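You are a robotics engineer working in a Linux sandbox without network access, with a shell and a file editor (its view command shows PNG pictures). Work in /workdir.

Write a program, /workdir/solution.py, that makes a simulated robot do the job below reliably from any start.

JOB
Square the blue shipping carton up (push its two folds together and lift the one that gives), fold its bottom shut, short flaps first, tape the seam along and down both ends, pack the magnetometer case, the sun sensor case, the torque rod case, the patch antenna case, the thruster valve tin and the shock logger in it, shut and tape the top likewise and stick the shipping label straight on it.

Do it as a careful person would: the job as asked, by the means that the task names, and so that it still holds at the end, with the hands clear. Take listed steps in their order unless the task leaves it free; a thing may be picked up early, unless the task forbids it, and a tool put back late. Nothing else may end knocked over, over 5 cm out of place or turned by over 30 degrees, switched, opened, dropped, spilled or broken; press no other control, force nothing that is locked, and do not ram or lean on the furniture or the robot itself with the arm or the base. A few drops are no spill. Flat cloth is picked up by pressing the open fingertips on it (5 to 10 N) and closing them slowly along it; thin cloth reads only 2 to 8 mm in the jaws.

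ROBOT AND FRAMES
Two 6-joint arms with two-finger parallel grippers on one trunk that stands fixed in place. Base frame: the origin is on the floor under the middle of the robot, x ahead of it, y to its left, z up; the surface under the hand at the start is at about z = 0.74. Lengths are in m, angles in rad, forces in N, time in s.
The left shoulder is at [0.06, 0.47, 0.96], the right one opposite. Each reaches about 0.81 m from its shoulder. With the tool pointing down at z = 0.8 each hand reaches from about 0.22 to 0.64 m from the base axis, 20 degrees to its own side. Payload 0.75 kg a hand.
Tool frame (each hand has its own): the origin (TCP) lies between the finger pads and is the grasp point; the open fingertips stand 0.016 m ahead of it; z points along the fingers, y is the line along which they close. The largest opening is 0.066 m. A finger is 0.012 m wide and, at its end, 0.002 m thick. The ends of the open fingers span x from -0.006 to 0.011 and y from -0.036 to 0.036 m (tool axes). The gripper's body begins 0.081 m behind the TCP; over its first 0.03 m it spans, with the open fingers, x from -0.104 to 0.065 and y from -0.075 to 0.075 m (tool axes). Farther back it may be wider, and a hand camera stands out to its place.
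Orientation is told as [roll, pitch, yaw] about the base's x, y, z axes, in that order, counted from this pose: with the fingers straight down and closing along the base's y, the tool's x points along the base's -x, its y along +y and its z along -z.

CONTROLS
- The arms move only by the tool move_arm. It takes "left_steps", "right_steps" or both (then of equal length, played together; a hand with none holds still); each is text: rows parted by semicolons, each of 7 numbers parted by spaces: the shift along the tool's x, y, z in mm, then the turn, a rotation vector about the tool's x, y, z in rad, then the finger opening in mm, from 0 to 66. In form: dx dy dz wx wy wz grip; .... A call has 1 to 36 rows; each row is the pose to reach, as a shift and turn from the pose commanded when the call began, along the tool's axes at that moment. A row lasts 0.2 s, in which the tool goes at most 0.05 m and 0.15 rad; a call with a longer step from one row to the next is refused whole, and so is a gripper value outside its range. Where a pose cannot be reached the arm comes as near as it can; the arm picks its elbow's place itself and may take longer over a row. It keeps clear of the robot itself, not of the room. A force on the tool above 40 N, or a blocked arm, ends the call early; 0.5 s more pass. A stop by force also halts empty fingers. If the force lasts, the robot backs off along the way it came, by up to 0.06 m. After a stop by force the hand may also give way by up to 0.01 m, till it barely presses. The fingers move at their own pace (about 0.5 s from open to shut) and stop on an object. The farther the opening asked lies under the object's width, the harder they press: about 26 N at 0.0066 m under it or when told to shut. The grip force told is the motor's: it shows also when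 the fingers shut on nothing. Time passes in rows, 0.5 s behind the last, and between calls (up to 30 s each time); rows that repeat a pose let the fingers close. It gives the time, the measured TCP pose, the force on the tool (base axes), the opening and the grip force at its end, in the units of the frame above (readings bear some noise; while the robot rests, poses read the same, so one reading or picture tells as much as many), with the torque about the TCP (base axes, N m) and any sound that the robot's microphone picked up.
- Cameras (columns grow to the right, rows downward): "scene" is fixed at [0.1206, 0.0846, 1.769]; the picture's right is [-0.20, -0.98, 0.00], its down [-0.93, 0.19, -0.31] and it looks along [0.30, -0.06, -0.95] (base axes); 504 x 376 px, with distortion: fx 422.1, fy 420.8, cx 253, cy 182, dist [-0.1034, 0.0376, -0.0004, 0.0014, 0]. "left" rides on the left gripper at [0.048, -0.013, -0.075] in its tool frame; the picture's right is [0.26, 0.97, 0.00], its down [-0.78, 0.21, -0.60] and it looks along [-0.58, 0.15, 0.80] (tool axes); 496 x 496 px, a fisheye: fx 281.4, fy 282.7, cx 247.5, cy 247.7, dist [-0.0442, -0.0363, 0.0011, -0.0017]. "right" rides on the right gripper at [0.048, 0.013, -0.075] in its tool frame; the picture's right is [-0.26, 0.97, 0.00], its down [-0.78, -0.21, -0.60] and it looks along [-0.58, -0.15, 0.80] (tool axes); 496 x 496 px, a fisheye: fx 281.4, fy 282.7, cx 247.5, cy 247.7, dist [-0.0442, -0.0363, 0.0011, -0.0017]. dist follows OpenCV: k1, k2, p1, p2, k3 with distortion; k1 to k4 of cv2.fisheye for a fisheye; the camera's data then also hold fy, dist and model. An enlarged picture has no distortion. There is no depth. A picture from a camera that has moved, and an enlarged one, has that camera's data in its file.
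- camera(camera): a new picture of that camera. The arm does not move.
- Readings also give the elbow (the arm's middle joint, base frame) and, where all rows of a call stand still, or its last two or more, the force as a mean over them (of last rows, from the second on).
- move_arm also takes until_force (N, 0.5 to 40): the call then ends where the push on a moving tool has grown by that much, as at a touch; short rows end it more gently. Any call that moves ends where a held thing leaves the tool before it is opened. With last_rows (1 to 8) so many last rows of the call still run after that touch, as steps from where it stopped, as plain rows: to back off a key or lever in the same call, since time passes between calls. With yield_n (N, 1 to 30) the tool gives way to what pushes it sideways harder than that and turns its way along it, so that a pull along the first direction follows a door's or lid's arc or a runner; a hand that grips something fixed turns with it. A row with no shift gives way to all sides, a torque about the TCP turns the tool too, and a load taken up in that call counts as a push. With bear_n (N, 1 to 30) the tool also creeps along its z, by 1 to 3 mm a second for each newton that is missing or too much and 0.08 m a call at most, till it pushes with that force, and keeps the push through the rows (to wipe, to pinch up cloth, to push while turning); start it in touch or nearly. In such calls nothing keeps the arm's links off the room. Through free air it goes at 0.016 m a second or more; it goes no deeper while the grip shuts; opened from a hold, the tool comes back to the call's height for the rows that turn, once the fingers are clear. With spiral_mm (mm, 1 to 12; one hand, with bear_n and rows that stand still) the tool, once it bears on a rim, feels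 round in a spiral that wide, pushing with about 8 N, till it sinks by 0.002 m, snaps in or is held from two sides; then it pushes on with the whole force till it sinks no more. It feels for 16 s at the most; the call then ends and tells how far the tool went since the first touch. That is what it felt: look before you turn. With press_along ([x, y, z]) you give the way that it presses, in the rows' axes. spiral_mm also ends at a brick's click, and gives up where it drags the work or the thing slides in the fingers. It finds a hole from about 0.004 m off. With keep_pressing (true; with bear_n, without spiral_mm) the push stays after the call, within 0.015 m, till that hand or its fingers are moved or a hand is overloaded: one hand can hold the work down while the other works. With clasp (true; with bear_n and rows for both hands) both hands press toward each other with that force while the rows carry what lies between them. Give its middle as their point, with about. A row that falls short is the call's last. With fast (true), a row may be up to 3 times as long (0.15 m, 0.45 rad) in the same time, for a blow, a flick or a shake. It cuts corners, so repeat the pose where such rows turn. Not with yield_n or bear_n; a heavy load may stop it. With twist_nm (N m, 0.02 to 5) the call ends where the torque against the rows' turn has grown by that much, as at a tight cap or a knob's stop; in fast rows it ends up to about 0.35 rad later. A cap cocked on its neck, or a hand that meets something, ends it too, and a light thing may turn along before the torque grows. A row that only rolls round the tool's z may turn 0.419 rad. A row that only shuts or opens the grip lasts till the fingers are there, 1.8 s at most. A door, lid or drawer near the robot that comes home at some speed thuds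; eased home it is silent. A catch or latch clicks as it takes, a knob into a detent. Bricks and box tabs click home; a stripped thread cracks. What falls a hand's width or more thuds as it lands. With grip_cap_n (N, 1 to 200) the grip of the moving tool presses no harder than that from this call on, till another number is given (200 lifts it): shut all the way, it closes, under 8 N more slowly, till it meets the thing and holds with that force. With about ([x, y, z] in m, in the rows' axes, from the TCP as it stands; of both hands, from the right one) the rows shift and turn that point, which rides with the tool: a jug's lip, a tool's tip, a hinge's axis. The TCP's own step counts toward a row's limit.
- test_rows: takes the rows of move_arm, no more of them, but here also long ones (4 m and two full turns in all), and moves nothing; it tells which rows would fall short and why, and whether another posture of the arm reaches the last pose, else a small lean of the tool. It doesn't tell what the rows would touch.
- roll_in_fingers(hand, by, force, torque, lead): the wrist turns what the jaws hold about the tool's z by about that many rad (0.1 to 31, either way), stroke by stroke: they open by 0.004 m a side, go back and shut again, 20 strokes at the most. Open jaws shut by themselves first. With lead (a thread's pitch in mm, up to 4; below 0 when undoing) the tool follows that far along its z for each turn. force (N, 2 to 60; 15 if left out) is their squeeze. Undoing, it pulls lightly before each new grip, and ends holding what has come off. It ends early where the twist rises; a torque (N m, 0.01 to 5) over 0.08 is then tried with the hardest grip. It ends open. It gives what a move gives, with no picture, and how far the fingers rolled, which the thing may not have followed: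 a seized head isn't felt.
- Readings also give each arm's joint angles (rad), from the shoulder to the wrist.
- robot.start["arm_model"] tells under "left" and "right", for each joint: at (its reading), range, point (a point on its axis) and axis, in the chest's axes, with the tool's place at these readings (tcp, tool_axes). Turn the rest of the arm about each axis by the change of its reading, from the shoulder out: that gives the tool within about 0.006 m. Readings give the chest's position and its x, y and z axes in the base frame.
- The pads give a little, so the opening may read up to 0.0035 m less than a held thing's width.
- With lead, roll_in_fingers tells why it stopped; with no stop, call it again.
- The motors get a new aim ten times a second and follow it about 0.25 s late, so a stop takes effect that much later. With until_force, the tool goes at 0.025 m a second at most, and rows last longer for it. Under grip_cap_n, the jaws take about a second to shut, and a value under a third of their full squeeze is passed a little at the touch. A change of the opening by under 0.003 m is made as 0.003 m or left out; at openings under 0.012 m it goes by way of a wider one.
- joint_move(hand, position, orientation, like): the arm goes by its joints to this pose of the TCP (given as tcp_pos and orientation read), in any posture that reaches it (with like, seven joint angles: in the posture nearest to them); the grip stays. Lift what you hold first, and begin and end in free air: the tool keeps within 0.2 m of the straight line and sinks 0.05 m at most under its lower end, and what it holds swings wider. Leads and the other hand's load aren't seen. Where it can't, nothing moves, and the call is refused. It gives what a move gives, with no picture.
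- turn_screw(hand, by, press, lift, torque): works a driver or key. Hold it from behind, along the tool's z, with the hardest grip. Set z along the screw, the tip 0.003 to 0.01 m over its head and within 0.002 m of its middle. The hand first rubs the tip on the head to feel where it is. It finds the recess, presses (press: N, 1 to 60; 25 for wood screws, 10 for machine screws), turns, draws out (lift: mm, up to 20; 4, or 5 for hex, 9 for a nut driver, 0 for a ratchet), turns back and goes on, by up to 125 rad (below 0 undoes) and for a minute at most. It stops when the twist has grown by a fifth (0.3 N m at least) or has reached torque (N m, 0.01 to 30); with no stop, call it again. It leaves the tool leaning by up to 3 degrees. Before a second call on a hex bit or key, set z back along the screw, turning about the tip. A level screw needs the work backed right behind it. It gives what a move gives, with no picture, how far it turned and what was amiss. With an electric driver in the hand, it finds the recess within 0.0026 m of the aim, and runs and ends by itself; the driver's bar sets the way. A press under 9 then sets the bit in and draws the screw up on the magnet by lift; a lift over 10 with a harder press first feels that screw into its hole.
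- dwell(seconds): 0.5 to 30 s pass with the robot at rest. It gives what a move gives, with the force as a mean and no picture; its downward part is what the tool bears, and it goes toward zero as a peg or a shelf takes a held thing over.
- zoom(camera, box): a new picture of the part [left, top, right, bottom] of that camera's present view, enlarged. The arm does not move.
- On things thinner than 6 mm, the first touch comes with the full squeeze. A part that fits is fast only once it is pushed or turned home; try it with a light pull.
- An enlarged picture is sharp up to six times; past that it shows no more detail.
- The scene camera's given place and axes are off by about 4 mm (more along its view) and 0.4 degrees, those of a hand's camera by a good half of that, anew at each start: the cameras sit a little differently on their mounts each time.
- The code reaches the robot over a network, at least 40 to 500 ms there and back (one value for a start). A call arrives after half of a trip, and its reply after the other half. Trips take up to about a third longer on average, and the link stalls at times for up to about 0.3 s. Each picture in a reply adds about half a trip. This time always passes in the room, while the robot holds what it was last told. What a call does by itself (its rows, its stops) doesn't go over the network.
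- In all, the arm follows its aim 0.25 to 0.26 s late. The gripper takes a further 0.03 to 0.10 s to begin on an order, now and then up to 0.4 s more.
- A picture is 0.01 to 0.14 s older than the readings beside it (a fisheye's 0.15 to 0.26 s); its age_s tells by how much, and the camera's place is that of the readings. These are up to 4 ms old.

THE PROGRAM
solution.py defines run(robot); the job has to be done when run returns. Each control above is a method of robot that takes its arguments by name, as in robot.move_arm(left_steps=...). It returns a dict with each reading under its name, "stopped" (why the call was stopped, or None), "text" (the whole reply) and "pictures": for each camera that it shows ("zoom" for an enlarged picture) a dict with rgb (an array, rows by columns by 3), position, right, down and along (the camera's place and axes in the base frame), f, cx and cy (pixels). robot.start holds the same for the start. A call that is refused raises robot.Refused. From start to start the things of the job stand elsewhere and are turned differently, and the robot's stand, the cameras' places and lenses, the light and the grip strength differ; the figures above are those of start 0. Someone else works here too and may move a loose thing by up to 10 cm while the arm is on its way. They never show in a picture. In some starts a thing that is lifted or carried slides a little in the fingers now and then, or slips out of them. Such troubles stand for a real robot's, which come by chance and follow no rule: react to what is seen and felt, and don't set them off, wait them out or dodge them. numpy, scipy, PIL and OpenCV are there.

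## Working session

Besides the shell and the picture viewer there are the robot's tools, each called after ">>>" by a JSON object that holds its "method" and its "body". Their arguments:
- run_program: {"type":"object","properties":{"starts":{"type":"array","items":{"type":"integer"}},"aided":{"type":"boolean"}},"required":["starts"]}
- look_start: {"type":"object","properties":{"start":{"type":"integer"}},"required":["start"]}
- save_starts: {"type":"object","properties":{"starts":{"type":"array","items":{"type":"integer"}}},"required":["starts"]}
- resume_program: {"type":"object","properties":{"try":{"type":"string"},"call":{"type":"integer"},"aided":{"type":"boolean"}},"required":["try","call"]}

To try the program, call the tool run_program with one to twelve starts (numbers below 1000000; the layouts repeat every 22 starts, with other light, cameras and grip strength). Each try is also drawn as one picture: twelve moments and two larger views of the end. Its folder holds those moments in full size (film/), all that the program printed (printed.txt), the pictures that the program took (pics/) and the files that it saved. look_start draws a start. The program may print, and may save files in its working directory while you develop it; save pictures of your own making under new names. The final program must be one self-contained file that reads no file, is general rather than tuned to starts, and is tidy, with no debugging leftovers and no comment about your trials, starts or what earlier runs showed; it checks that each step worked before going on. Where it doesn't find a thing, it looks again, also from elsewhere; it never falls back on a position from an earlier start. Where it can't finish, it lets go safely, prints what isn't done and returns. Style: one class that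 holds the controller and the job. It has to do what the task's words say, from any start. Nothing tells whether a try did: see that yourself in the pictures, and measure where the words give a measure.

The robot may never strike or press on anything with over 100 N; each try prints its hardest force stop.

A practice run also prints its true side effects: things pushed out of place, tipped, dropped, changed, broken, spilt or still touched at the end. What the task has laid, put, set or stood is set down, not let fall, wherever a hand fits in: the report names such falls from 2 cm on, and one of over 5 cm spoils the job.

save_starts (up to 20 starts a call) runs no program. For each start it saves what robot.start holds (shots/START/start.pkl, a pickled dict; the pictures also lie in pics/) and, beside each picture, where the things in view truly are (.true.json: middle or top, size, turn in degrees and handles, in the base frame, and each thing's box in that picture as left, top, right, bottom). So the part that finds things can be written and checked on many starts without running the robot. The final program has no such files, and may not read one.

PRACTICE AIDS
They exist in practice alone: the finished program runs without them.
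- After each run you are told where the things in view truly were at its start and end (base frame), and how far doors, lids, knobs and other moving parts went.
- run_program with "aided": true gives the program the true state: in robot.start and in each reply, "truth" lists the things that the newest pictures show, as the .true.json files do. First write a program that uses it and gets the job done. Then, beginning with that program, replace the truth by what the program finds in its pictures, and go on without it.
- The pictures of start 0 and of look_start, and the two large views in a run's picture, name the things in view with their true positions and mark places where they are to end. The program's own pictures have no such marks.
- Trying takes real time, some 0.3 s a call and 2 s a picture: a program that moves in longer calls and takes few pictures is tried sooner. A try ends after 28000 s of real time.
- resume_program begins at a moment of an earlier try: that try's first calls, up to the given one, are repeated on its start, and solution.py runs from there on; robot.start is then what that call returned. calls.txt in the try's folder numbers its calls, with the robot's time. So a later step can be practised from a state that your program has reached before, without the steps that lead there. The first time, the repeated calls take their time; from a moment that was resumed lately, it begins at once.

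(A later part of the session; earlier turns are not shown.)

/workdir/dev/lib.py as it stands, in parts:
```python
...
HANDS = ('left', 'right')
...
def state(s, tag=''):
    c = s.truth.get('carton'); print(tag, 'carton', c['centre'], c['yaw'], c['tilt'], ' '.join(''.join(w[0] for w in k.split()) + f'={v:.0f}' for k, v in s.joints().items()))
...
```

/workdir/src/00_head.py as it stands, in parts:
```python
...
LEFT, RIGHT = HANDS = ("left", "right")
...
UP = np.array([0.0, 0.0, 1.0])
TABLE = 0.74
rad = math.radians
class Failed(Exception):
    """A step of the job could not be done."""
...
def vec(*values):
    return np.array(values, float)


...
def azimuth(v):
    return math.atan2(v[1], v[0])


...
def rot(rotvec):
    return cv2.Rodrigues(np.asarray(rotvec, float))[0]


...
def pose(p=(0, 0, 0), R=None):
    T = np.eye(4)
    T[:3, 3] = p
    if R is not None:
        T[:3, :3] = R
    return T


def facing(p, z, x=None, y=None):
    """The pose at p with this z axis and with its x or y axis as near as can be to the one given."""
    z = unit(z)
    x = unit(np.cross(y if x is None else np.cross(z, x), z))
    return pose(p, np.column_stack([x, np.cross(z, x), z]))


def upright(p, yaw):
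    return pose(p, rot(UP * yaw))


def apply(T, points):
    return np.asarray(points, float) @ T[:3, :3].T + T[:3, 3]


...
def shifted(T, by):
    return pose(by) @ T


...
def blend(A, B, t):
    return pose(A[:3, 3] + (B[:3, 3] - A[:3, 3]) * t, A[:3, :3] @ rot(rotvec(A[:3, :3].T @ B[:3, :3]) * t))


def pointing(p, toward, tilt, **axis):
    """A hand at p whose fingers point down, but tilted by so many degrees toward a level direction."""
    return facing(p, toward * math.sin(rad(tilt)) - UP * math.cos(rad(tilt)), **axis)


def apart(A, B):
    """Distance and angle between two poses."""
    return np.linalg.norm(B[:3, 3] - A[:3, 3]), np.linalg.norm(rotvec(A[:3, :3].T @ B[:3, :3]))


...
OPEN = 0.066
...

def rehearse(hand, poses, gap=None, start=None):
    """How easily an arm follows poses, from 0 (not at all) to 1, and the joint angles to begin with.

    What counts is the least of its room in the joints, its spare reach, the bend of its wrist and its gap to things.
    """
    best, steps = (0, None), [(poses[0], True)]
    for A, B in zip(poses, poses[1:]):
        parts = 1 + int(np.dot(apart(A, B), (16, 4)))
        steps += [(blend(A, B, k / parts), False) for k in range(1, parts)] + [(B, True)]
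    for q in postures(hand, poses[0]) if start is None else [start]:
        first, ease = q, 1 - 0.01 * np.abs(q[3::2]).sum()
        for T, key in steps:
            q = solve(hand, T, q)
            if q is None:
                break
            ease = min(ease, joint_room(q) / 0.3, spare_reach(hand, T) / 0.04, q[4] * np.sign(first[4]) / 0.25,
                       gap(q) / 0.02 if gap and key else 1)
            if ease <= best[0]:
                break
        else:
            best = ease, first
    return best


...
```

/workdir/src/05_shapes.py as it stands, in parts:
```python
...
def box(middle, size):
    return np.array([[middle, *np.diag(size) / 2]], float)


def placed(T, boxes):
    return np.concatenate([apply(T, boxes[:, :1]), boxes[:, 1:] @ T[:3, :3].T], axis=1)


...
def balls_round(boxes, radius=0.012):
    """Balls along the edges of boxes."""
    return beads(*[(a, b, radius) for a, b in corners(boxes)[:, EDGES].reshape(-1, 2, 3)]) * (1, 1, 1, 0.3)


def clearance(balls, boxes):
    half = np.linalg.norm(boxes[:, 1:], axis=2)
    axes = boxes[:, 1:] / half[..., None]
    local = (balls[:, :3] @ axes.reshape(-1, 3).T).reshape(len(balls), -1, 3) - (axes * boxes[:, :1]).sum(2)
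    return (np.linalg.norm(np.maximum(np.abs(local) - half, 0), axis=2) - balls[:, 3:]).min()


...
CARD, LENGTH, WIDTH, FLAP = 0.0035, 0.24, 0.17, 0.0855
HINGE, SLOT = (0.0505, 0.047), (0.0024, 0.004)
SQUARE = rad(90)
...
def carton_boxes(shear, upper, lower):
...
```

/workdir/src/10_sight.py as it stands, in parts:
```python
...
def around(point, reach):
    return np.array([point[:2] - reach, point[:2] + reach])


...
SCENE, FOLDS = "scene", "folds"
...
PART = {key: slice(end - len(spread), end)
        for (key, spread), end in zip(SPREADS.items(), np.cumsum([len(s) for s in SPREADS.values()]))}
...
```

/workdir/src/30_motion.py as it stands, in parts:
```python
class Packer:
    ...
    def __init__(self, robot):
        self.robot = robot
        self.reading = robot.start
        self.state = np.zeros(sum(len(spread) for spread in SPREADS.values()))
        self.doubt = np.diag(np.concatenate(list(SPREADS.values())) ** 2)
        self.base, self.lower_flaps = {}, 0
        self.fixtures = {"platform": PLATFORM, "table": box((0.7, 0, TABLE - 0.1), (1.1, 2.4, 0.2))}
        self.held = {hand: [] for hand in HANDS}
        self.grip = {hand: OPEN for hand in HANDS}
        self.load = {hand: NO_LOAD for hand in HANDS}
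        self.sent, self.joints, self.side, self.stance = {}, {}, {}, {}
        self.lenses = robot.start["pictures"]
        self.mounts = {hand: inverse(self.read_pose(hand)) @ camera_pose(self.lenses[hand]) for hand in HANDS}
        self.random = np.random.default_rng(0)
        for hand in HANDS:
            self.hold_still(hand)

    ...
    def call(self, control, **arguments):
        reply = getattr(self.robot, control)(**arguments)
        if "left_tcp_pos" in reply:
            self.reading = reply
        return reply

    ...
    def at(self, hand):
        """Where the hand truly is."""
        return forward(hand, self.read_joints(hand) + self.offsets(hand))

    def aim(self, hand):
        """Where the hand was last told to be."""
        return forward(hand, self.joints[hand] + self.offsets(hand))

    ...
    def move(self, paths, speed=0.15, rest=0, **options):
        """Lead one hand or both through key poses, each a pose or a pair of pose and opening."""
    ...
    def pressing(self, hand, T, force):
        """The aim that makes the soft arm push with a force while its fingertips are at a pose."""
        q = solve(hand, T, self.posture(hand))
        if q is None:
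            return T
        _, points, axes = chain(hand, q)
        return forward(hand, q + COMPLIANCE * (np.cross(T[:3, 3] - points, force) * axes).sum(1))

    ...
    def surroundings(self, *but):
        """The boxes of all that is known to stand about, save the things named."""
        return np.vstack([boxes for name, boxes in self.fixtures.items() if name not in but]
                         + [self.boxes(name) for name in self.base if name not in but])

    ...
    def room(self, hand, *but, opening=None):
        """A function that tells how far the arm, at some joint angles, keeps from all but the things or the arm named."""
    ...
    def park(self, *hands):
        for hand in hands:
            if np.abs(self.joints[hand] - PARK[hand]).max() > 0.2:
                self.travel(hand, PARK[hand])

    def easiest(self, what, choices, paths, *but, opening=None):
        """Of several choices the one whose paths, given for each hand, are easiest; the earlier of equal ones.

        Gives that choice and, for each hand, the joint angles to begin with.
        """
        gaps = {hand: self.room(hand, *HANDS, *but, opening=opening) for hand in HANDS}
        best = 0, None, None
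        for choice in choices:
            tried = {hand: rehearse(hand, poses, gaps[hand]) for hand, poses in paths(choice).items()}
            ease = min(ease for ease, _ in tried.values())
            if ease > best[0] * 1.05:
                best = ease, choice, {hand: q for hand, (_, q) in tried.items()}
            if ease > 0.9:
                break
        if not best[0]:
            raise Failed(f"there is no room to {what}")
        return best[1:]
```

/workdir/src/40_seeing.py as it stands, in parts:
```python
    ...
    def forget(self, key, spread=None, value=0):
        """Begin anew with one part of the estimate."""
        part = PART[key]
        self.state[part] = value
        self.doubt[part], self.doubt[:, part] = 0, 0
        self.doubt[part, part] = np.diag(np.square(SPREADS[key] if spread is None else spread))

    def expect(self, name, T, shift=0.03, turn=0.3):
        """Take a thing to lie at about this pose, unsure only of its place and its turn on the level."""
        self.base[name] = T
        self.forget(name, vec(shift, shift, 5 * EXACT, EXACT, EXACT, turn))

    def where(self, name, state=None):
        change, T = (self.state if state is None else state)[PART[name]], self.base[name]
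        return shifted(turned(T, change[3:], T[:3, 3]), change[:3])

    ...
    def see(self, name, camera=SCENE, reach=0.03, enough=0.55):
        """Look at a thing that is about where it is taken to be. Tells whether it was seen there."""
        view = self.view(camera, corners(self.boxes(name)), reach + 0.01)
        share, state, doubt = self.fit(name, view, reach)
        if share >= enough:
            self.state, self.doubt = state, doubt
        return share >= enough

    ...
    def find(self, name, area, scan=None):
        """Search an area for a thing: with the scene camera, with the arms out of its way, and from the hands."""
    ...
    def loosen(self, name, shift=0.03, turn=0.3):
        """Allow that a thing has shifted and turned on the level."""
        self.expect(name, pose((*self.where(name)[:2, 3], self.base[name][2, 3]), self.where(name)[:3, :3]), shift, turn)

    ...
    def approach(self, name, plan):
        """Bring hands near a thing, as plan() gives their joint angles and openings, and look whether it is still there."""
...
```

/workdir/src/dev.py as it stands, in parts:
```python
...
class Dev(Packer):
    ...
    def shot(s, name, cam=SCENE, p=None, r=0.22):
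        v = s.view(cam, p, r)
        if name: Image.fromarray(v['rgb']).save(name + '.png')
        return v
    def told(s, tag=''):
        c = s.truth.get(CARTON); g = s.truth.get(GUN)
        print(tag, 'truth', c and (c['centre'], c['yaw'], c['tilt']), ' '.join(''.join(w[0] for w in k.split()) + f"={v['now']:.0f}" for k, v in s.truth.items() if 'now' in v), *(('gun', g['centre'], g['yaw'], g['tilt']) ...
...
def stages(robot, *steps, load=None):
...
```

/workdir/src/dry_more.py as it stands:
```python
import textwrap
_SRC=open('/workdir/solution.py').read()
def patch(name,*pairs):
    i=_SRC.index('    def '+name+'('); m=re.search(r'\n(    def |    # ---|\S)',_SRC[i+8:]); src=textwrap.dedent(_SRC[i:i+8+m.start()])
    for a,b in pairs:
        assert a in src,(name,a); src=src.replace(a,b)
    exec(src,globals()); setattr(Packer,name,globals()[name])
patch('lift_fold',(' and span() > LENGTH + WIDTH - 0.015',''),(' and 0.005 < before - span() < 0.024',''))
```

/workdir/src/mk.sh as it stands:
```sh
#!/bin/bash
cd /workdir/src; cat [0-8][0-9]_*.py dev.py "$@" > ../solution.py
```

```bash
cd /workdir/src; python3 - <<'EOF'
s=open('30_motion.py').read()
s=s[:s.index("    def easiest(self")]+'''    def easiest(self, what, choices, paths, *but, opening=None):
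        """Of several choices the one whose paths, given for each hand, are easiest; the earlier of equal ones.

        Gives that choice and, for each hand, the joint angles to begin with; self.ease tells how easy it is.
        """
        gaps = {hand: self.room(hand, *HANDS, *but, opening=opening) for hand in HANDS}
        best = 0, None, None
        for choice in choices:
            tried = {hand: rehearse(hand, poses, gaps[hand], least=best[0]) for hand, poses in paths(choice).items()}
            ease = min(ease for ease, _ in tried.values())
            if ease > best[0] * 1.05:
                best = ease, choice, {hand: q for hand, (_, q) in tried.items()}
            if ease > 0.9:
                break
        if not best[0]:
            raise Failed(f"there is no room to {what}")
        self.ease = best[0]
        return best[1:]
'''
open('30_motion.py','w').write(s)
s=open('00_head.py').read()
s=s.replace("def rehearse(hand, poses, gap=None, start=None):","def rehearse(hand, poses, gap=None, start=None, least=0):").replace("            if ease <= best[0]:","            if ease <= max(best[0], least):")
open('00_head.py','w').write(s)
EOF
cat > 55_carry.py <<'EOF'

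    # ------------------------------------------------------------ carrying the carton

    def standing(self, x, y, yaw, shut):
        """The pose of the carton standing at a place, on its shut flaps or on the edges of its open ones."""
        return upright((x, y, TABLE + HINGE[0] + (CARD / 2 if shut else FLAP)), rad(yaw))

    def free_spots(self, places, shut):
        """The poses of the carton at those of some places where it has the table under it and room round it."""
        others, spots = self.surroundings(CARTON, "table"), []
        hull = balls_round(carton_boxes(SQUARE, [0] * 4, SQUARE * shut)[::3] * vec(1, 1, 1, 1)[:, None])
        for x, y, yaw in places:
            T = self.standing(x, y, yaw, shut)
            foot = box((0, 0, TABLE + 0.02 - T[2, 3]), (LENGTH + 2 * CARD, WIDTH + 2 * CARD, 0.04))
            spots.append((clearance(balls_round(placed(T, foot)), others), T))
        return [T for gap, T in sorted(spots, key=lambda spot: -min(spot[0], 0.035)) if gap > 0.008]

    def see_standing(self, flaps=None):
        """Measure where the carton stands, with its upper flaps at about these angles."""
        self.loosen(CARTON, 0.015, 0.1)
        if flaps is not None:
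            self.forget(FOLDS, [0.04] + [0.15] * 4, np.radians((90, *flaps)))
        if not self.see(CARTON, SCENE, 0.02):
            self.find(CARTON, around(self.where(CARTON)[:3, 3], 0.15))

    def carry(self, spots, rolls=(0,), then=None):
        """Clasp the carton between the open hands, roll it about its length and set it down at the best of some spots.

        then(T) tells how easy the next steps would be at a spot.
        """
        flip, loaded = abs(rolls[0]) == 180, bool(self.packed)
        line, opening = (UP, 0.056) if rolls[0] == 90 else (vec(0, 1, 0), OPEN)
        way = {}

        def course(goal, roll):
            """The carton's poses, each with the shares that the first and the last pitch of the hands have."""
            start, goal = self.where(CARTON), goal @ pose(R=rot((math.pi * flip, 0, 0)))
            lift = UP * (0.03 if roll else 0 if loaded else 0.012)
            turning = pose((0.39, np.clip(start[1, 3], -0.08, 0), 0.955), rot(UP * (SQUARE - azimuth(start[:3, 0]))) @ start[:3, :3])
            keys = [(start, 1, 0), (shifted(start, lift), 1, 0)]
            keys += [(turning @ pose(R=rot((rad(angle), 0, 0))), 0, 0) for angle in np.linspace(0, roll, 5 * bool(roll))]
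            keys += [(shifted(goal, lift), 0, 1), (shifted(goal, -UP * 0.003), 0, 1)]
            steps = keys[:1]
            for (A, *a), (B, *b) in zip(keys, keys[1:]):
                parts = 1 + int(np.dot(apart(A, B), (25, 5)) + 4 * (a != b))
                steps += [(blend(A, B, t), *np.add(a, np.subtract(b, a) * t)) for t in np.linspace(0, 1, parts + 1)[1:]]
            return steps

        def clasp(hand, choice, step, out=0.0):
            (sign, first, last), T = choice, step[0]
            y, pitch = T[:3, :3] @ line * sign, rad(first * step[1] + last * step[2])
            normal = T[:3, 0] * (1 if hand == LEFT else -1)
            tip = apply(T, UP * (-0.018 if flip else 0.012)) + normal * (LENGTH / 2 + CARD + 0.008 * abs(math.sin(pitch)) + out)
            return facing(tip, rot(y * pitch) @ -normal, y=y)

        def path(hand, choice, steps):
            return [clasp(hand, choice, steps[0], 0.035), *[clasp(hand, choice, step) for step in steps[::2]],
                    clasp(hand, choice, steps[-1]), clasp(hand, choice, steps[-1], 0.035)]

        def pitches(hand, sign, step):
            """The pitches worth trying at one end of the way: from above, unless the fingers are one over the other."""
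            rise = np.cross(step[0][:3, :3] @ line * sign, step[0][:3, 0] * (1 if hand == LEFT else -1))[2]
            return (0, 25, -25) if abs(rise) < 0.5 else np.sign(rise) * vec(35, 20, 46, 58)[:3 + (rise < 0)]

        def plan():
            best = 0, None
            for goal, roll in itertools.product(spots, rolls):
                steps, tried, ease = course(goal, roll), {}, then(goal) if then else 1
                for hand in HANDS * (ease > best[0] * 1.1):
                    choices = [(sign, first, last) for sign in (1, -1)
                               for first in pitches(hand, sign, steps[0]) for last in pitches(hand, sign, steps[-1])]
                    try:
                        tried[hand] = self.easiest("clasp the carton", choices, lambda choice: {hand: path(hand, choice, steps)},
                                                   CARTON, opening=opening)
                    except Failed:
                        break
                    ease = min(ease, self.ease)
                if len(tried) == 2 and ease > best[0] * 1.1:
                    best = ease, dict(tried, goal=goal, roll=roll)
                if best[0] > 0.7:
                    break
            if not best[0]:
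                raise Failed("there is no way to carry the carton")
            way.update(best[1])
            return {hand: (way[hand][1][hand], opening) for hand in HANDS}

        def squeezed(hand, step):
            inward = step[0][:3, 0] * (-1 if hand == LEFT else 1)
            return self.pressing(hand, clasp(hand, way[hand][0], step), inward * (13 if loaded else 9))

        self.approach(CARTON, plan)
        steps = course(way["goal"], way["roll"])
        self.move({hand: [clasp(hand, way[hand][0], steps[0], 0.006), squeezed(hand, steps[0])] for hand in HANDS}, 0.03)
        if abs(math.dist(*[self.at(hand)[:3, 3] for hand in HANDS]) - LENGTH - 0.016) > 0.012:
            raise Failed("the hands don't hold the carton")
        self.move({hand: [squeezed(hand, step) for step in steps[1:-1]] for hand in HANDS}, 0.1)
        self.move({hand: squeezed(hand, steps[-1]) for hand in HANDS}, 0.03)
        self.move({hand: [clasp(hand, way[hand][0], steps[-1], out) for out in (0.003, 0.035)] for hand in HANDS}, 0.04)
        flaps = np.degrees(self.state[PART[FOLDS]][1:]) * (not flip)
        self.lower_flaps = SQUARE if flip else self.lower_flaps
        self.expect(CARTON, way["goal"])
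        self.forget(FOLDS, value=np.radians((90, *flaps)))
        self.park(*HANDS)
        self.see_standing(flaps)
EOF
python3 - <<'EOF'
s=open('/workdir/src/55_carry.py').read()
s=s.replace("        hull = balls_round(carton_boxes(SQUARE, [0] * 4, SQUARE * shut)[::3] * vec(1, 1, 1, 1)[:, None])\n","")
open('/workdir/src/55_carry.py','w').write(s)
s=open('/workdir/src/30_motion.py').read()
s=s.replace("self.base, self.lower_flaps = {}, 0","self.base, self.lower_flaps, self.packed, self.ease = {}, 0, [], 0")
open('/workdir/src/30_motion.py','w').write(s)
EOF
cat > 60_flaps.py <<'EOF'

    # ------------------------------------------------------------ folding the flaps

    def flaps(self):
        return np.degrees(self.state[PART[FOLDS]][1:])

    def at_short_flap(self, hand, T, angle, lean, out=0.0):
        """The inner finger of an open hand on the short flap on its side, and the way in which that flap gives."""
        inward, across = T[:3, 0] * (-1 if hand == LEFT else 1), T[:3, 1]
        along, onward = [inward * math.sin(a) + UP * math.cos(a) for a in (rad(angle), rad(angle + 90))]
        tip = T[:3, 3] - inward * (LENGTH + CARD) / 2 + UP * HINGE[1] + along * 0.05 - onward * (0.003 + out)
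        H = pointing(tip, inward, np.interp(angle, (0, 70), (42, 33)), y=T[:3, 0])
        H = H @ pose((0, 0.03 if hand == LEFT else -0.03, 0), rot((0, rad(lean), 0)))
        return H, onward

    def short_flap_path(self, hand, T, lean):
        return ([self.at_short_flap(hand, T, 0, lean, 0.035)[0]]
                + [self.at_short_flap(hand, T, angle, lean)[0] for angle in (0, 45, 90, 140)])

    def fold_short_flaps(self):
        """Push both short flaps in together, and hold them far past shut until they stay shut."""
        leans = {}

        def plan():
            goals = {}
            for hand in HANDS:
                leans[hand], q = self.easiest("fold the short flaps", (0, -12, 12, -24),
                                              lambda lean: {hand: self.short_flap_path(hand, self.where(CARTON), lean)},
                                              CARTON, opening=0.06)
                goals[hand] = q[hand], 0.06
            return goals

        def push(angles, share, out=0.0, speed=0.06):
            paths = {hand: [] for hand in HANDS}
            for hand, angle in itertools.product(HANDS, angles):
                H, onward = self.at_short_flap(hand, self.where(CARTON), angle, leans[hand], out)
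                paths[hand].append(self.pressing(hand, H, onward * share * np.interp(angle, (0, 120, 136), (0, 5, 9))))
            return self.move(paths, speed)

        for seconds in (15, 30, 30):
            self.approach(CARTON, plan)
            if push(range(0, 137, 8), 1):
                self.call("dwell", seconds=seconds)
            push(range(128, 70, -12), 0.3)
            self.move({hand: shifted(self.aim(hand), UP * 0.09) for hand in HANDS})
            self.forget(FOLDS, value=np.radians((90, 0, 85, 0, 85)))
            self.park(*HANDS)
            self.see_standing((0, 85, 0, 85))
            if self.flaps()[1::2].min() > 76:
                return
        raise Failed("the short flaps don't stay shut")

    def folding_spots(self, shut):
        """Places for the carton, turned across, that both hands reach well."""
        near = max(self.edge + 0.085, 0.35)
        return self.free_spots([(near + x, y, yaw) for x, yaw in ((0, 90), (0.03, 90), (0, 105), (0, 75), (0.07, 90))
                                for y in (0, -0.04, -0.08, -0.12, -0.16, -0.2)], shut)
EOF
cat > y.py <<'EOF'
def traced(fn, p=(0.4, -0.05, 0.85)):
    def go(s):
        s.quiet = 0; m = s.move
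        def mv(*a, **k):
            r = m(*a, **k); s.shot(f'm{s.n:03d}' if getattr(s, 'pics', 0) else None, SCENE, p, 0.25); s.told('     '); return r
        s.move = mv
        try: fn(s)
        finally: del s.move
    return go
def q(s): s.quiet = 1
def up(s): s.carry(s.folding_spots(False), (90,))
def shorts(s): s.fold_short_flaps()
def run(robot):
    if os.environ.get('DRY'): stages(robot, 'survey', 'square_up', up, shorts)
    else: stages(robot, traced(up), '>up', traced(shorts), '>sh', load='sq')
EOF
cat >> dry_more.py <<'EOF'
EOF
./mk.sh y.py; time ./dry.py 0 2>&1 | grep -v '^==\|checkpoint\|^  fit\|reach the folds' | cut -c1-200
```

```text
   why [  1. -35.   0.] left {'room': (0.37), 'reach': (0.163), 'bend': (0.77), 'gap': ((-0.026), 'table', 0)} || {'room': (0.37), 'reach': (0.163), 'bend': (0.77), 'gap': ((-0.026), 'table', 0)}
   why [  1. -20.   0.] left {'room': (0.25), 'reach': (0.161), 'bend': (1.03), 'gap': ((-0.03), 'table', 0)} || {'room': (0.25), 'reach': (0.161), 'bend': (1.03), 'gap': ((-0.03), 'table', 0)}
   why [  1. -46.   0.] left {'room': (0.43), 'reach': (0.155), 'bend': (0.64), 'gap': ((-0.013), 'patch ', 1)} || {'room': (0.4), 'reach': (0.155), 'bend': (0.64), 'gap': ((-0.013), 'patch ', 1)}
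   why [  1. -58.   0.] left {'room': (0.45), 'reach': (0.138), 'bend': (0.59), 'gap': ((-0.001), 'table', 0)} || {'room': (0.4), 'reach': (0.138), 'bend': (0.59), 'gap': ((-0.001), 'table', 0)}
   why [-1. 35.  0.] left {'room': (0.37), 'reach': (0.163), 'bend': (0.77), 'gap': ((-0.005), 'table', 0)} || {'room': (0.37), 'reach': (0.163), 'bend': (0.77), 'gap': ((-0.005), 'table', 0)}
   why [-1. 20.  0.] left {'room': (0.25), 'reach': (0.161), 'bend': (1.03), 'gap': ((-0.016), 'table', 0)} || {'room': (0.25), 'reach': (0.161), 'bend': (1.03), 'gap': ((-0.016), 'table', 0)}
   why [-1. 46.  0.] left {'room': (0.43), 'reach': (0.155), 'bend': (0.64), 'gap': ((-0.004), 'table', 0)} || {'room': (0.4), 'reach': (0.155), 'bend': (0.64), 'gap': ((-0.004), 'table', 0)}
   why [  1. -35.   0.] left {'room': (0.37), 'reach': (0.163), 'bend': (0.77), 'gap': ((-0.026), 'table', 0)} || {'room': (0.37), 'reach': (0.163), 'bend': (0.77), 'gap': ((-0.026), 'table', 0)}
   why [  1. -20.   0.] left {'room': (0.25), 'reach': (0.161), 'bend': (1.03), 'gap': ((-0.03), 'table', 0)} || {'room': (0.25), 'reach': (0.161), 'bend': (1.03), 'gap': ((-0.03), 'table', 0)}
   why [  1. -46.   0.] left {'room': (0.43), 'reach': (0.155), 'bend': (0.64), 'gap': ((-0.013), 'patch ', 1)} || {'room': (0.43), 'reach': (0.155), 'bend': (0.64), 'gap': ((-0.013), 'patch ', 1)}
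   why [  1. -58.   0.] left {'room': (0.45), 'reach': (0.138), 'bend': (0.59), 'gap': ((-0.001), 'table', 0)} || {'room': (0.45), 'reach': (0.138), 'bend': (0.59), 'gap': ((-0.001), 'table', 0)}
   why [-1. 35.  0.] left {'room': (0.37), 'reach': (0.163), 'bend': (0.77), 'gap': ((-0.005), 'table', 0)} || {'room': (0.37), 'reach': (0.163), 'bend': (0.77), 'gap': ((-0.005), 'table', 0)}
   why [-1. 20.  0.] left {'room': (0.25), 'reach': (0.161), 'bend': (1.03), 'gap': ((-0.016), 'table', 0)} || {'room': (0.25), 'reach': (0.161), 'bend': (1.03), 'gap': ((-0.016), 'table', 0)}
   why [-1. 46.  0.] left {'room': (0.43), 'reach': (0.155), 'bend': (0.64), 'gap': ((-0.004), 'table', 0)} || {'room': (0.43), 'reach': (0.155), 'bend': (0.64), 'gap': ((-0.004), 'table', 0)}
   why [  1. -35.   0.] left {'room': (0.37), 'reach': (0.163), 'bend': (0.77), 'gap': ((-0.026), 'table', 0)} || {'room': (0.37), 'reach': (0.163), 'bend': (0.77), 'gap': ((-0.026), 'table', 0)}
   why [  1. -20.   0.] left {'room': (0.25), 'reach': (0.161), 'bend': (1.03), 'gap': ((-0.03), 'table', 0)} || {'room': (0.25), 'reach': (0.161), 'bend': (1.03), 'gap': ((-0.03), 'table', 0)}
   why [  1. -46.   0.] left {'room': (0.43), 'reach': (0.155), 'bend': (0.64), 'gap': ((-0.013), 'patch ', 1)} || {'room': (0.43), 'reach': (0.155), 'bend': (0.64), 'gap': ((-0.013), 'patch ', 1)}
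   why [  1. -58.   0.] left {'room': (0.45), 'reach': (0.138), 'bend': (0.59), 'gap': ((-0.001), 'table', 0)} || {'room': (0.45), 'reach': (0.138), 'bend': (0.59), 'gap': ((-0.001), 'table', 0)}
   why [-1. 35.  0.] left {'room': (0.37), 'reach': (0.163), 'bend': (0.77), 'gap': ((-0.005), 'table', 0)} || {'room': (0.37), 'reach': (0.163), 'bend': (0.77), 'gap': ((-0.005), 'table', 0)}
   why [-1. 20.  0.] left {'room': (0.25), 'reach': (0.161), 'bend': (1.03), 'gap': ((-0.016), 'table', 0)} || {'room': (0.25), 'reach': (0.161), 'bend': (1.03), 'gap': ((-0.016), 'table', 0)}
   why [-1. 46.  0.] left {'room': (0.43), 'reach': (0.155), 'bend': (0.64), 'gap': ((-0.004), 'table', 0)} || {'room': (0.43), 'reach': (0.155), 'bend': (0.64), 'gap': ((-0.004), 'table', 0)}
   why [  1. -35.   0.] left {'room': (0.37), 'reach': (0.163), 'bend': (0.77), 'gap': ((-0.026), 'table', 0)} || {'room': (0.37), 'reach': (0.163), 'bend': (0.77), 'gap': ((-0.026), 'table', 0)}
   why [  1. -20.   0.] left {'room': (0.25), 'reach': (0.161), 'bend': (1.03), 'gap': ((-0.03), 'table', 0)} || {'room': (0.25), 'reach': (0.161), 'bend': (1.03), 'gap': ((-0.03), 'table', 0)}
   why [  1. -46.   0.] left {'room': (0.43), 'reach': (0.155), 'bend': (0.64), 'gap': ((-0.013), 'patch ', 1)} || {'room': (0.43), 'reach': (0.155), 'bend': (0.64), 'gap': ((-0.013), 'patch ', 1)}
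   why [  1. -58.   0.] left {'room': (0.45), 'reach': (0.138), 'bend': (0.59), 'gap': ((-0.001), 'table', 0)} || {'room': (0.45), 'reach': (0.138), 'bend': (0.59), 'gap': ((-0.001), 'table', 0)}
   why [-1. 35.  0.] left {'room': (0.37), 'reach': (0.163), 'bend': (0.77), 'gap': ((-0.005), 'table', 0)} || {'room': (0.37), 'reach': (0.163), 'bend': (0.77), 'gap': ((-0.005), 'table', 0)}
   why [-1. 20.  0.] left {'room': (0.25), 'reach': (0.161), 'bend': (1.03), 'gap': ((-0.016), 'table', 0)} || {'room': (0.25), 'reach': (0.161), 'bend': (1.03), 'gap': ((-0.016), 'table', 0)}
   why [-1. 46.  0.] left {'room': (0.43), 'reach': (0.155), 'bend': (0.64), 'gap': ((-0.004), 'table', 0)} || {'room': (0.43), 'reach': (0.155), 'bend': (0.64), 'gap': ((-0.004), 'table', 0)}
   why [  1. -35.   0.] left {'room': (0.37), 'reach': (0.163), 'bend': (0.77), 'gap': ((-0.026), 'table', 0)} || {'room': (0.37), 'reach': (0.163), 'bend': (0.77), 'gap': ((-0.026), 'table', 0)}
   why [  1. -20.   0.] left {'room': (0.25), 'reach': (0.161), 'bend': (1.03), 'gap': ((-0.03), 'table', 0)} || {'room': (0.25), 'reach': (0.161), 'bend': (1.03), 'gap': ((-0.03), 'table', 0)}
   why [  1. -46.   0.] left {'room': (0.43), 'reach': (0.155), 'bend': (0.64), 'gap': ((-0.013), 'patch ', 1)} || {'room': (0.42), 'reach': (0.155), 'bend': (0.64), 'gap': ((-0.013), 'patch ', 1)}
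   why [  1. -58.   0.] left {'room': (0.45), 'reach': (0.138), 'bend': (0.59), 'gap': ((-0.001), 'table', 0)} || {'room': (0.42), 'reach': (0.138), 'bend': (0.59), 'gap': ((-0.001), 'table', 0)}
   why [-1. 35.  0.] left {'room': (0.37), 'reach': (0.163), 'bend': (0.77), 'gap': ((-0.005), 'table', 0)} || {'room': (0.37), 'reach': (0.163), 'bend': (0.77), 'gap': ((-0.005), 'table', 0)}
   why [-1. 20.  0.] left {'room': (0.25), 'reach': (0.161), 'bend': (1.03), 'gap': ((-0.016), 'table', 0)} || {'room': (0.25), 'reach': (0.161), 'bend': (1.03), 'gap': ((-0.016), 'table', 0)}
   why [-1. 46.  0.] left {'room': (0.43), 'reach': (0.155), 'bend': (0.64), 'gap': ((-0.004), 'table', 0)} || {'room': (0.42), 'reach': (0.155), 'bend': (0.64), 'gap': ((-0.004), 'table', 0)}
   why [  1. -35.   0.] left {'room': (0.37), 'reach': (0.163), 'bend': (0.77), 'gap': ((-0.026), 'table', 0)} || {'room': (0.37), 'reach': (0.163), 'bend': (0.77), 'gap': ((-0.026), 'table', 0)}
   why [  1. -20.   0.] left {'room': (0.25), 'reach': (0.161), 'bend': (1.03), 'gap': ((-0.03), 'table', 0)} || {'room': (0.25), 'reach': (0.161), 'bend': (1.03), 'gap': ((-0.03), 'table', 0)}
   why [  1. -46.   0.] left {'room': (0.43), 'reach': (0.155), 'bend': (0.64), 'gap': ((-0.013), 'patch ', 1)} || {'room': (0.43), 'reach': (0.155), 'bend': (0.64), 'gap': ((-0.013), 'patch ', 1)}
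   why [  1. -58.   0.] left {'room': (0.45), 'reach': (0.138), 'bend': (0.59), 'gap': ((-0.001), 'table', 0)} || {'room': (0.45), 'reach': (0.138), 'bend': (0.59), 'gap': ((-0.001), 'table', 0)}
   why [-1. 35.  0.] left {'room': (0.37), 'reach': (0.163), 'bend': (0.77), 'gap': ((-0.005), 'table', 0)} || {'room': (0.37), 'reach': (0.163), 'bend': (0.77), 'gap': ((-0.005), 'table', 0)}
   why [-1. 20.  0.] left {'room': (0.25), 'reach': (0.161), 'bend': (1.03), 'gap': ((-0.016), 'table', 0)} || {'room': (0.25), 'reach': (0.161), 'bend': (1.03), 'gap': ((-0.016), 'table', 0)}
   why [-1. 46.  0.] left {'room': (0.43), 'reach': (0.155), 'bend': (0.64), 'gap': ((-0.004), 'table', 0)} || {'room': (0.43), 'reach': (0.155), 'bend': (0.64), 'gap': ((-0.004), 'table', 0)}
   why [  1. -35.   0.] left {'room': (0.37), 'reach': (0.163), 'bend': (0.77), 'gap': ((-0.026), 'table', 0)} || {'room': (0.37), 'reach': (0.163), 'bend': (0.77), 'gap': ((-0.026), 'table', 0)}
   why [  1. -20.   0.] left {'room': (0.25), 'reach': (0.161), 'bend': (1.03), 'gap': ((-0.03), 'table', 0)} || {'room': (0.25), 'reach': (0.161), 'bend': (1.03), 'gap': ((-0.03), 'table', 0)}
   why [  1. -46.   0.] left {'room': (0.43), 'reach': (0.155), 'bend': (0.64), 'gap': ((-0.013), 'patch ', 1)} || {'room': (0.43), 'reach': (0.155), 'bend': (0.64), 'gap': ((-0.013), 'patch ', 1)}
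   why [  1. -58.   0.] left {'room': (0.45), 'reach': (0.138), 'bend': (0.59), 'gap': ((-0.001), 'table', 0)} || {'room': (0.45), 'reach': (0.138), 'bend': (0.59), 'gap': ((-0.001), 'table', 0)}
   why [-1. 35.  0.] left {'room': (0.37), 'reach': (0.163), 'bend': (0.77), 'gap': ((-0.005), 'table', 0)} || {'room': (0.37), 'reach': (0.163), 'bend': (0.77), 'gap': ((-0.005), 'table', 0)}
   why [-1. 20.  0.] left {'room': (0.25), 'reach': (0.161), 'bend': (1.03), 'gap': ((-0.016), 'table', 0)} || {'room': (0.25), 'reach': (0.161), 'bend': (1.03), 'gap': ((-0.016), 'table', 0)}
   why [-1. 46.  0.] left {'room': (0.43), 'reach': (0.155), 'bend': (0.64), 'gap': ((-0.004), 'table', 0)} || {'room': (0.43), 'reach': (0.155), 'bend': (0.64), 'gap': ((-0.004), 'table', 0)}
   why [  1. -35.   0.] left {'room': (0.37), 'reach': (0.163), 'bend': (0.77), 'gap': ((-0.026), 'table', 0)} || {'room': (0.37), 'reach': (0.163), 'bend': (0.77), 'gap': ((-0.026), 'table', 0)}
   why [  1. -20.   0.] left {'room': (0.25), 'reach': (0.161), 'bend': (1.03), 'gap': ((-0.03), 'table', 0)} || {'room': (0.25), 'reach': (0.161), 'bend': (1.03), 'gap': ((-0.03), 'table', 0)}
   why [  1. -46.   0.] left {'room': (0.43), 'reach': (0.155), 'bend': (0.64), 'gap': ((-0.013), 'patch ', 1)} || {'room': (0.43), 'reach': (0.155), 'bend': (0.64), 'gap': ((-0.013), 'patch ', 1)}
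   why [  1. -58.   0.] left {'room': (0.43), 'reach': (0.138), 'bend': (0.59), 'gap': ((-0.001), 'table', 0)} || {'room': (0.43), 'reach': (0.138), 'bend': (0.59), 'gap': ((-0.001), 'table', 0)}
   why [-1. 35.  0.] left {'room': (0.37), 'reach': (0.163), 'bend': (0.77), 'gap': ((-0.005), 'table', 0)} || {'room': (0.37), 'reach': (0.163), 'bend': (0.77), 'gap': ((-0.005), 'table', 0)}
   why [-1. 20.  0.] left {'room': (0.25), 'reach': (0.161), 'bend': (1.03), 'gap': ((-0.016), 'table', 0)} || {'room': (0.25), 'reach': (0.161), 'bend': (1.03), 'gap': ((-0.016), 'table', 0)}
   why [-1. 46.  0.] left {'room': (0.43), 'reach': (0.155), 'bend': (0.64), 'gap': ((-0.004), 'table', 0)} || {'room': (0.43), 'reach': (0.155), 'bend': (0.64), 'gap': ((-0.004), 'table', 0)}
   why [  1. -35.   0.] left {'room': (0.37), 'reach': (0.163), 'bend': (0.77), 'gap': ((-0.026), 'table', 0)} || {'room': (0.37), 'reach': (0.163), 'bend': (0.77), 'gap': ((-0.026), 'table', 0)}
   why [  1. -20.   0.] left {'room': (0.25), 'reach': (0.161), 'bend': (1.03), 'gap': ((-0.03), 'table', 0)} || {'room': (0.25), 'reach': (0.161), 'bend': (1.03), 'gap': ((-0.03), 'table', 0)}
   why [  1. -46.   0.] left {'room': (0.4), 'reach': (0.155), 'bend': (0.64), 'gap': ((-0.013), 'patch ', 1)} || {'room': (0.43), 'reach': (0.155), 'bend': (0.64), 'gap': ((-0.013), 'patch ', 1)}
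   why [  1. -58.   0.] left {'room': (0.4), 'reach': (0.138), 'bend': (0.59), 'gap': ((-0.001), 'table', 0)} || {'room': (0.43), 'reach': (0.138), 'bend': (0.59), 'gap': ((-0.001), 'table', 0)}
   why [-1. 35.  0.] left {'room': (0.37), 'reach': (0.163), 'bend': (0.77), 'gap': ((-0.005), 'table', 0)} || {'room': (0.37), 'reach': (0.163), 'bend': (0.77), 'gap': ((-0.005), 'table', 0)}
   why [-1. 20.  0.] left {'room': (0.25), 'reach': (0.161), 'bend': (1.03), 'gap': ((-0.016), 'table', 0)} || {'room': (0.25), 'reach': (0.161), 'bend': (1.03), 'gap': ((-0.016), 'table', 0)}
   why [-1. 46.  0.] left {'room': (0.4), 'reach': (0.155), 'bend': (0.64), 'gap': ((-0.004), 'table', 0)} || {'room': (0.43), 'reach': (0.155), 'bend': (0.64), 'gap': ((-0.004), 'table', 0)}
   why [  1. -35.   0.] left {'room': (0.37), 'reach': (0.163), 'bend': (0.77), 'gap': ((-0.026), 'table', 0)} || {'room': (0.33), 'reach': (0.163), 'bend': (0.77), 'gap': ((-0.026), 'table', 0)}
   why [  1. -20.   0.] left {'room': (0.25), 'reach': (0.161), 'bend': (1.03), 'gap': ((-0.03), 'table', 0)} || {'room': (0.25), 'reach': (0.161), 'bend': (1.03), 'gap': ((-0.03), 'table', 0)}
   why [  1. -46.   0.] left {'room': (0.33), 'reach': (0.155), 'bend': (0.64), 'gap': ((-0.013), 'patch ', 1)} || {'room': (0.43), 'reach': (0.155), 'bend': (0.64), 'gap': ((-0.013), 'patch ', 1)}
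   why [  1. -58.   0.] left {'room': (0.33), 'reach': (0.138), 'bend': (0.59), 'gap': ((-0.001), 'table', 0)} || {'room': (0.45), 'reach': (0.138), 'bend': (0.59), 'gap': ((-0.001), 'table', 0)}
   why [-1. 35.  0.] left {'room': (0.37), 'reach': (0.163), 'bend': (0.77), 'gap': ((-0.005), 'table', 0)} || {'room': (0.33), 'reach': (0.163), 'bend': (0.77), 'gap': ((-0.005), 'table', 0)}
   why [-1. 20.  0.] left {'room': (0.25), 'reach': (0.161), 'bend': (1.03), 'gap': ((-0.016), 'table', 0)} || {'room': (0.25), 'reach': (0.161), 'bend': (1.03), 'gap': ((-0.016), 'table', 0)}
   why [-1. 46.  0.] left {'room': (0.33), 'reach': (0.155), 'bend': (0.64), 'gap': ((-0.004), 'table', 0)} || {'room': (0.43), 'reach': (0.155), 'bend': (0.64), 'gap': ((-0.004), 'table', 0)}
   why [  1. -35.   0.] left {'room': (0.37), 'reach': (0.163), 'bend': (0.77), 'gap': ((-0.026), 'table', 0)} || {'room': (0.27), 'reach': (0.163), 'bend': (0.77), 'gap': ((-0.026), 'table', 0)}
   why [  1. -20.   0.] left {'room': (0.25), 'reach': (0.161), 'bend': (1.03), 'gap': ((-0.03), 'table', 0)} || {'room': (0.25), 'reach': (0.161), 'bend': (1.03), 'gap': ((-0.03), 'table', 0)}
   why [  1. -46.   0.] left {'room': (0.27), 'reach': (0.155), 'bend': (0.64), 'gap': ((-0.013), 'patch ', 1)} || {'room': (0.43), 'reach': (0.155), 'bend': (0.64), 'gap': ((-0.013), 'patch ', 1)}
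   why [  1. -58.   0.] left {'room': (0.27), 'reach': (0.138), 'bend': (0.59), 'gap': ((-0.001), 'table', 0)} || {'room': (0.45), 'reach': (0.138), 'bend': (0.59), 'gap': ((-0.001), 'table', 0)}
   why [-1. 35.  0.] left {'room': (0.37), 'reach': (0.163), 'bend': (0.77), 'gap': ((-0.005), 'table', 0)} || {'room': (0.27), 'reach': (0.163), 'bend': (0.77), 'gap': ((-0.005), 'table', 0)}
   why [-1. 20.  0.] left {'room': (0.25), 'reach': (0.161), 'bend': (1.03), 'gap': ((-0.016), 'table', 0)} || {'room': (0.25), 'reach': (0.161), 'bend': (1.03), 'gap': ((-0.016), 'table', 0)}
   why [-1. 46.  0.] left {'room': (0.27), 'reach': (0.155), 'bend': (0.64), 'gap': ((-0.004), 'table', 0)} || {'room': (0.43), 'reach': (0.155), 'bend': (0.64), 'gap': ((-0.004), 'table', 0)}
< truncated lines 78-86 >
...m': (0.25), 'reach': (0.161), 'bend': (1.03), 'gap': ((-0.03), 'table', 0)}
   why [  1. -46.   0.] left {'room': (0.42), 'reach': (0.155), 'bend': (0.64), 'gap': ((-0.013), 'patch ', 1)} || {'room': (0.37), 'reach': (0.155), 'bend': (0.64), 'gap': ((-0.013), 'patch ', 1)}
   why [  1. -58.   0.] left {'room': (0.42), 'reach': (0.138), 'bend': (0.59), 'gap': ((-0.001), 'table', 0)} || {'room': (0.37), 'reach': (0.138), 'bend': (0.59), 'gap': ((-0.001), 'table', 0)}
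   why [-1. 35.  0.] left {'room': (0.37), 'reach': (0.161), 'bend': (0.77), 'gap': ((-0.005), 'table', 0)} || {'room': (0.37), 'reach': (0.161), 'bend': (0.77), 'gap': ((-0.005), 'table', 0)}
   why [-1. 20.  0.] left {'room': (0.25), 'reach': (0.161), 'bend': (1.03), 'gap': ((-0.016), 'table', 0)} || {'room': (0.25), 'reach': (0.161), 'bend': (1.03), 'gap': ((-0.016), 'table', 0)}
   why [-1. 46.  0.] left {'room': (0.42), 'reach': (0.155), 'bend': (0.64), 'gap': ((-0.004), 'table', 0)} || {'room': (0.37), 'reach': (0.155), 'bend': (0.64), 'gap': ((-0.004), 'table', 0)}
   why [  1. -35.   0.] left {'room': (0.37), 'reach': (0.14), 'bend': (0.77), 'gap': ((-0.026), 'table', 0)} || {'room': (0.37), 'reach': (0.14), 'bend': (0.77), 'gap': ((-0.026), 'table', 0)}
   why [  1. -20.   0.] left {'room': (0.25), 'reach': (0.14), 'bend': (1.03), 'gap': ((-0.03), 'table', 0)} || {'room': (0.25), 'reach': (0.14), 'bend': (1.03), 'gap': ((-0.03), 'table', 0)}
   why [  1. -46.   0.] left {'room': (0.37), 'reach': (0.14), 'bend': (0.64), 'gap': ((-0.013), 'patch ', 1)} || {'room': (0.37), 'reach': (0.14), 'bend': (0.64), 'gap': ((-0.013), 'patch ', 1)}
   why [  1. -58.   0.] left {'room': (0.37), 'reach': (0.138), 'bend': (0.59), 'gap': ((-0.001), 'table', 0)} || {'room': (0.37), 'reach': (0.138), 'bend': (0.59), 'gap': ((-0.001), 'table', 0)}
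   why [-1. 35.  0.] left {'room': (0.37), 'reach': (0.14), 'bend': (0.77), 'gap': ((-0.005), 'table', 0)} || {'room': (0.37), 'reach': (0.14), 'bend': (0.77), 'gap': ((-0.005), 'table', 0)}
   why [-1. 20.  0.] left {'room': (0.25), 'reach': (0.14), 'bend': (1.03), 'gap': ((-0.016), 'table', 0)} || {'room': (0.25), 'reach': (0.14), 'bend': (1.03), 'gap': ((-0.016), 'table', 0)}
   why [-1. 46.  0.] left {'room': (0.37), 'reach': (0.14), 'bend': (0.64), 'gap': ((-0.004), 'table', 0)} || {'room': (0.37), 'reach': (0.14), 'bend': (0.64), 'gap': ((-0.004), 'table', 0)}
   why [  1. -35.   0.] left {'room': (0.32), 'reach': (0.116), 'bend': (0.77), 'gap': ((-0.026), 'table', 0)} || {'room': (0.32), 'reach': (0.116), 'bend': (0.77), 'gap': ((-0.026), 'table', 0)}
   why [  1. -20.   0.] left {'room': (0.25), 'reach': (0.116), 'bend': (1.03), 'gap': ((-0.03), 'table', 0)} || {'room': (0.25), 'reach': (0.116), 'bend': (1.03), 'gap': ((-0.03), 'table', 0)}
   why [  1. -46.   0.] left {'room': (0.32), 'reach': (0.116), 'bend': (0.64), 'gap': ((-0.013), 'patch ', 1)} || {'room': (0.32), 'reach': (0.116), 'bend': (0.64), 'gap': ((-0.013), 'patch ', 1)}
   why [  1. -58.   0.] left {'room': (0.32), 'reach': (0.116), 'bend': (0.59), 'gap': ((-0.001), 'table', 0)} || {'room': (0.32), 'reach': (0.116), 'bend': (0.59), 'gap': ((-0.001), 'table', 0)}
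   why [-1. 35.  0.] left {'room': (0.32), 'reach': (0.116), 'bend': (0.77), 'gap': ((-0.005), 'table', 0)} || {'room': (0.32), 'reach': (0.116), 'bend': (0.77), 'gap': ((-0.005), 'table', 0)}
   why [-1. 20.  0.] left {'room': (0.25), 'reach': (0.116), 'bend': (1.03), 'gap': ((-0.016), 'table', 0)} || {'room': (0.25), 'reach': (0.116), 'bend': (1.03), 'gap': ((-0.016), 'table', 0)}
   why [-1. 46.  0.] left {'room': (0.32), 'reach': (0.116), 'bend': (0.64), 'gap': ((-0.004), 'table', 0)} || {'room': (0.32), 'reach': (0.116), 'bend': (0.64), 'gap': ((-0.004), 'table', 0)}
   why [  1. -35.   0.] left {'room': (0.37), 'reach': (0.163), 'bend': (0.77), 'gap': ((-0.026), 'table', 0)} || {'room': (0.37), 'reach': (0.163), 'bend': (0.77), 'gap': ((-0.026), 'table', 0)}
   why [  1. -20.   0.] left {'room': (0.25), 'reach': (0.161), 'bend': (1.03), 'gap': ((-0.03), 'table', 0)} || {'room': (0.25), 'reach': (0.161), 'bend': (1.03), 'gap': ((-0.03), 'table', 0)}
   why [  1. -46.   0.] left {'room': (0.43), 'reach': (0.155), 'bend': (0.64), 'gap': ((-0.013), 'patch ', 1)} || {'room': (0.43), 'reach': (0.155), 'bend': (0.64), 'gap': ((-0.013), 'patch ', 1)}
   why [  1. -58.   0.] left {'room': (0.45), 'reach': (0.138), 'bend': (0.59), 'gap': ((-0.001), 'table', 0)} || {'room': (0.43), 'reach': (0.138), 'bend': (0.59), 'gap': ((-0.001), 'table', 0)}
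   why [-1. 35.  0.] left {'room': (0.37), 'reach': (0.163), 'bend': (0.77), 'gap': ((-0.005), 'table', 0)} || {'room': (0.37), 'reach': (0.163), 'bend': (0.77), 'gap': ((-0.005), 'table', 0)}
   why [-1. 20.  0.] left {'room': (0.25), 'reach': (0.161), 'bend': (1.03), 'gap': ((-0.016), 'table', 0)} || {'room': (0.25), 'reach': (0.161), 'bend': (1.03), 'gap': ((-0.016), 'table', 0)}
   why [-1. 46.  0.] left {'room': (0.43), 'reach': (0.155), 'bend': (0.64), 'gap': ((-0.004), 'table', 0)} || {'room': (0.43), 'reach': (0.155), 'bend': (0.64), 'gap': ((-0.004), 'table', 0)}
   why [  1. -35.   0.] left {'room': (0.37), 'reach': (0.163), 'bend': (0.77), 'gap': ((-0.026), 'table', 0)} || {'room': (0.37), 'reach': (0.163), 'bend': (0.77), 'gap': ((-0.026), 'table', 0)}
   why [  1. -20.   0.] left {'room': (0.25), 'reach': (0.161), 'bend': (1.03), 'gap': ((-0.03), 'table', 0)} || {'room': (0.25), 'reach': (0.161), 'bend': (1.03), 'gap': ((-0.03), 'table', 0)}
   why [  1. -46.   0.] left {'room': (0.43), 'reach': (0.155), 'bend': (0.64), 'gap': ((-0.013), 'patch ', 1)} || {'room': (0.43), 'reach': (0.155), 'bend': (0.64), 'gap': ((-0.013), 'patch ', 1)}
   why [  1. -58.   0.] left {'room': (0.45), 'reach': (0.138), 'bend': (0.59), 'gap': ((-0.001), 'table', 0)} || {'room': (0.45), 'reach': (0.138), 'bend': (0.59), 'gap': ((-0.001), 'table', 0)}
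   why [-1. 35.  0.] left {'room': (0.37), 'reach': (0.163), 'bend': (0.77), 'gap': ((-0.005), 'table', 0)} || {'room': (0.37), 'reach': (0.163), 'bend': (0.77), 'gap': ((-0.005), 'table', 0)}
   why [-1. 20.  0.] left {'room': (0.25), 'reach': (0.161), 'bend': (1.03), 'gap': ((-0.016), 'table', 0)} || {'room': (0.25), 'reach': (0.161), 'bend': (1.03), 'gap': ((-0.016), 'table', 0)}
   why [-1. 46.  0.] left {'room': (0.43), 'reach': (0.155), 'bend': (0.64), 'gap': ((-0.004), 'table', 0)} || {'room': (0.43), 'reach': (0.155), 'bend': (0.64), 'gap': ((-0.004), 'table', 0)}
   why [  1. -35.   0.] left {'room': (0.37), 'reach': (0.161), 'bend': (0.77), 'gap': ((-0.026), 'table', 0)} || {'room': (0.37), 'reach': (0.161), 'bend': (0.77), 'gap': ((-0.026), 'table', 0)}
   why [  1. -20.   0.] left {'room': (0.25), 'reach': (0.161), 'bend': (1.03), 'gap': ((-0.03), 'table', 0)} || {'room': (0.25), 'reach': (0.161), 'bend': (1.03), 'gap': ((-0.03), 'table', 0)}
   why [  1. -46.   0.] left {'room': (0.42), 'reach': (0.155), 'bend': (0.64), 'gap': ((-0.013), 'patch ', 1)} || {'room': (0.42), 'reach': (0.155), 'bend': (0.64), 'gap': ((-0.013), 'patch ', 1)}
   why [  1. -58.   0.] left {'room': (0.42), 'reach': (0.138), 'bend': (0.59), 'gap': ((-0.001), 'table', 0)} || {'room': (0.42), 'reach': (0.138), 'bend': (0.59), 'gap': ((-0.001), 'table', 0)}
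   why [-1. 35.  0.] left {'room': (0.37), 'reach': (0.161), 'bend': (0.77), 'gap': ((-0.005), 'table', 0)} || {'room': (0.37), 'reach': (0.161), 'bend': (0.77), 'gap': ((-0.005), 'table', 0)}
   why [-1. 20.  0.] left {'room': (0.25), 'reach': (0.161), 'bend': (1.03), 'gap': ((-0.016), 'table', 0)} || {'room': (0.25), 'reach': (0.161), 'bend': (1.03), 'gap': ((-0.016), 'table', 0)}
   why [-1. 46.  0.] left {'room': (0.42), 'reach': (0.155), 'bend': (0.64), 'gap': ((-0.004), 'table', 0)} || {'room': (0.42), 'reach': (0.155), 'bend': (0.64), 'gap': ((-0.004), 'table', 0)}
   why [  1. -35.   0.] left {'room': (0.37), 'reach': (0.137), 'bend': (0.77), 'gap': ((-0.026), 'table', 0)} || {'room': (0.37), 'reach': (0.137), 'bend': (0.77), 'gap': ((-0.026), 'table', 0)}
   why [  1. -20.   0.] left {'room': (0.25), 'reach': (0.137), 'bend': (1.03), 'gap': ((-0.03), 'table', 0)} || {'room': (0.25), 'reach': (0.137), 'bend': (1.03), 'gap': ((-0.03), 'table', 0)}
   why [  1. -46.   0.] left {'room': (0.37), 'reach': (0.137), 'bend': (0.64), 'gap': ((-0.013), 'patch ', 1)} || {'room': (0.37), 'reach': (0.137), 'bend': (0.64), 'gap': ((-0.013), 'patch ', 1)}
   why [  1. -58.   0.] left {'room': (0.37), 'reach': (0.137), 'bend': (0.59), 'gap': ((-0.001), 'table', 0)} || {'room': (0.37), 'reach': (0.137), 'bend': (0.59), 'gap': ((-0.001), 'table', 0)}
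   why [-1. 35.  0.] left {'room': (0.37), 'reach': (0.137), 'bend': (0.77), 'gap': ((-0.005), 'table', 0)} || {'room': (0.37), 'reach': (0.137), 'bend': (0.77), 'gap': ((-0.005), 'table', 0)}
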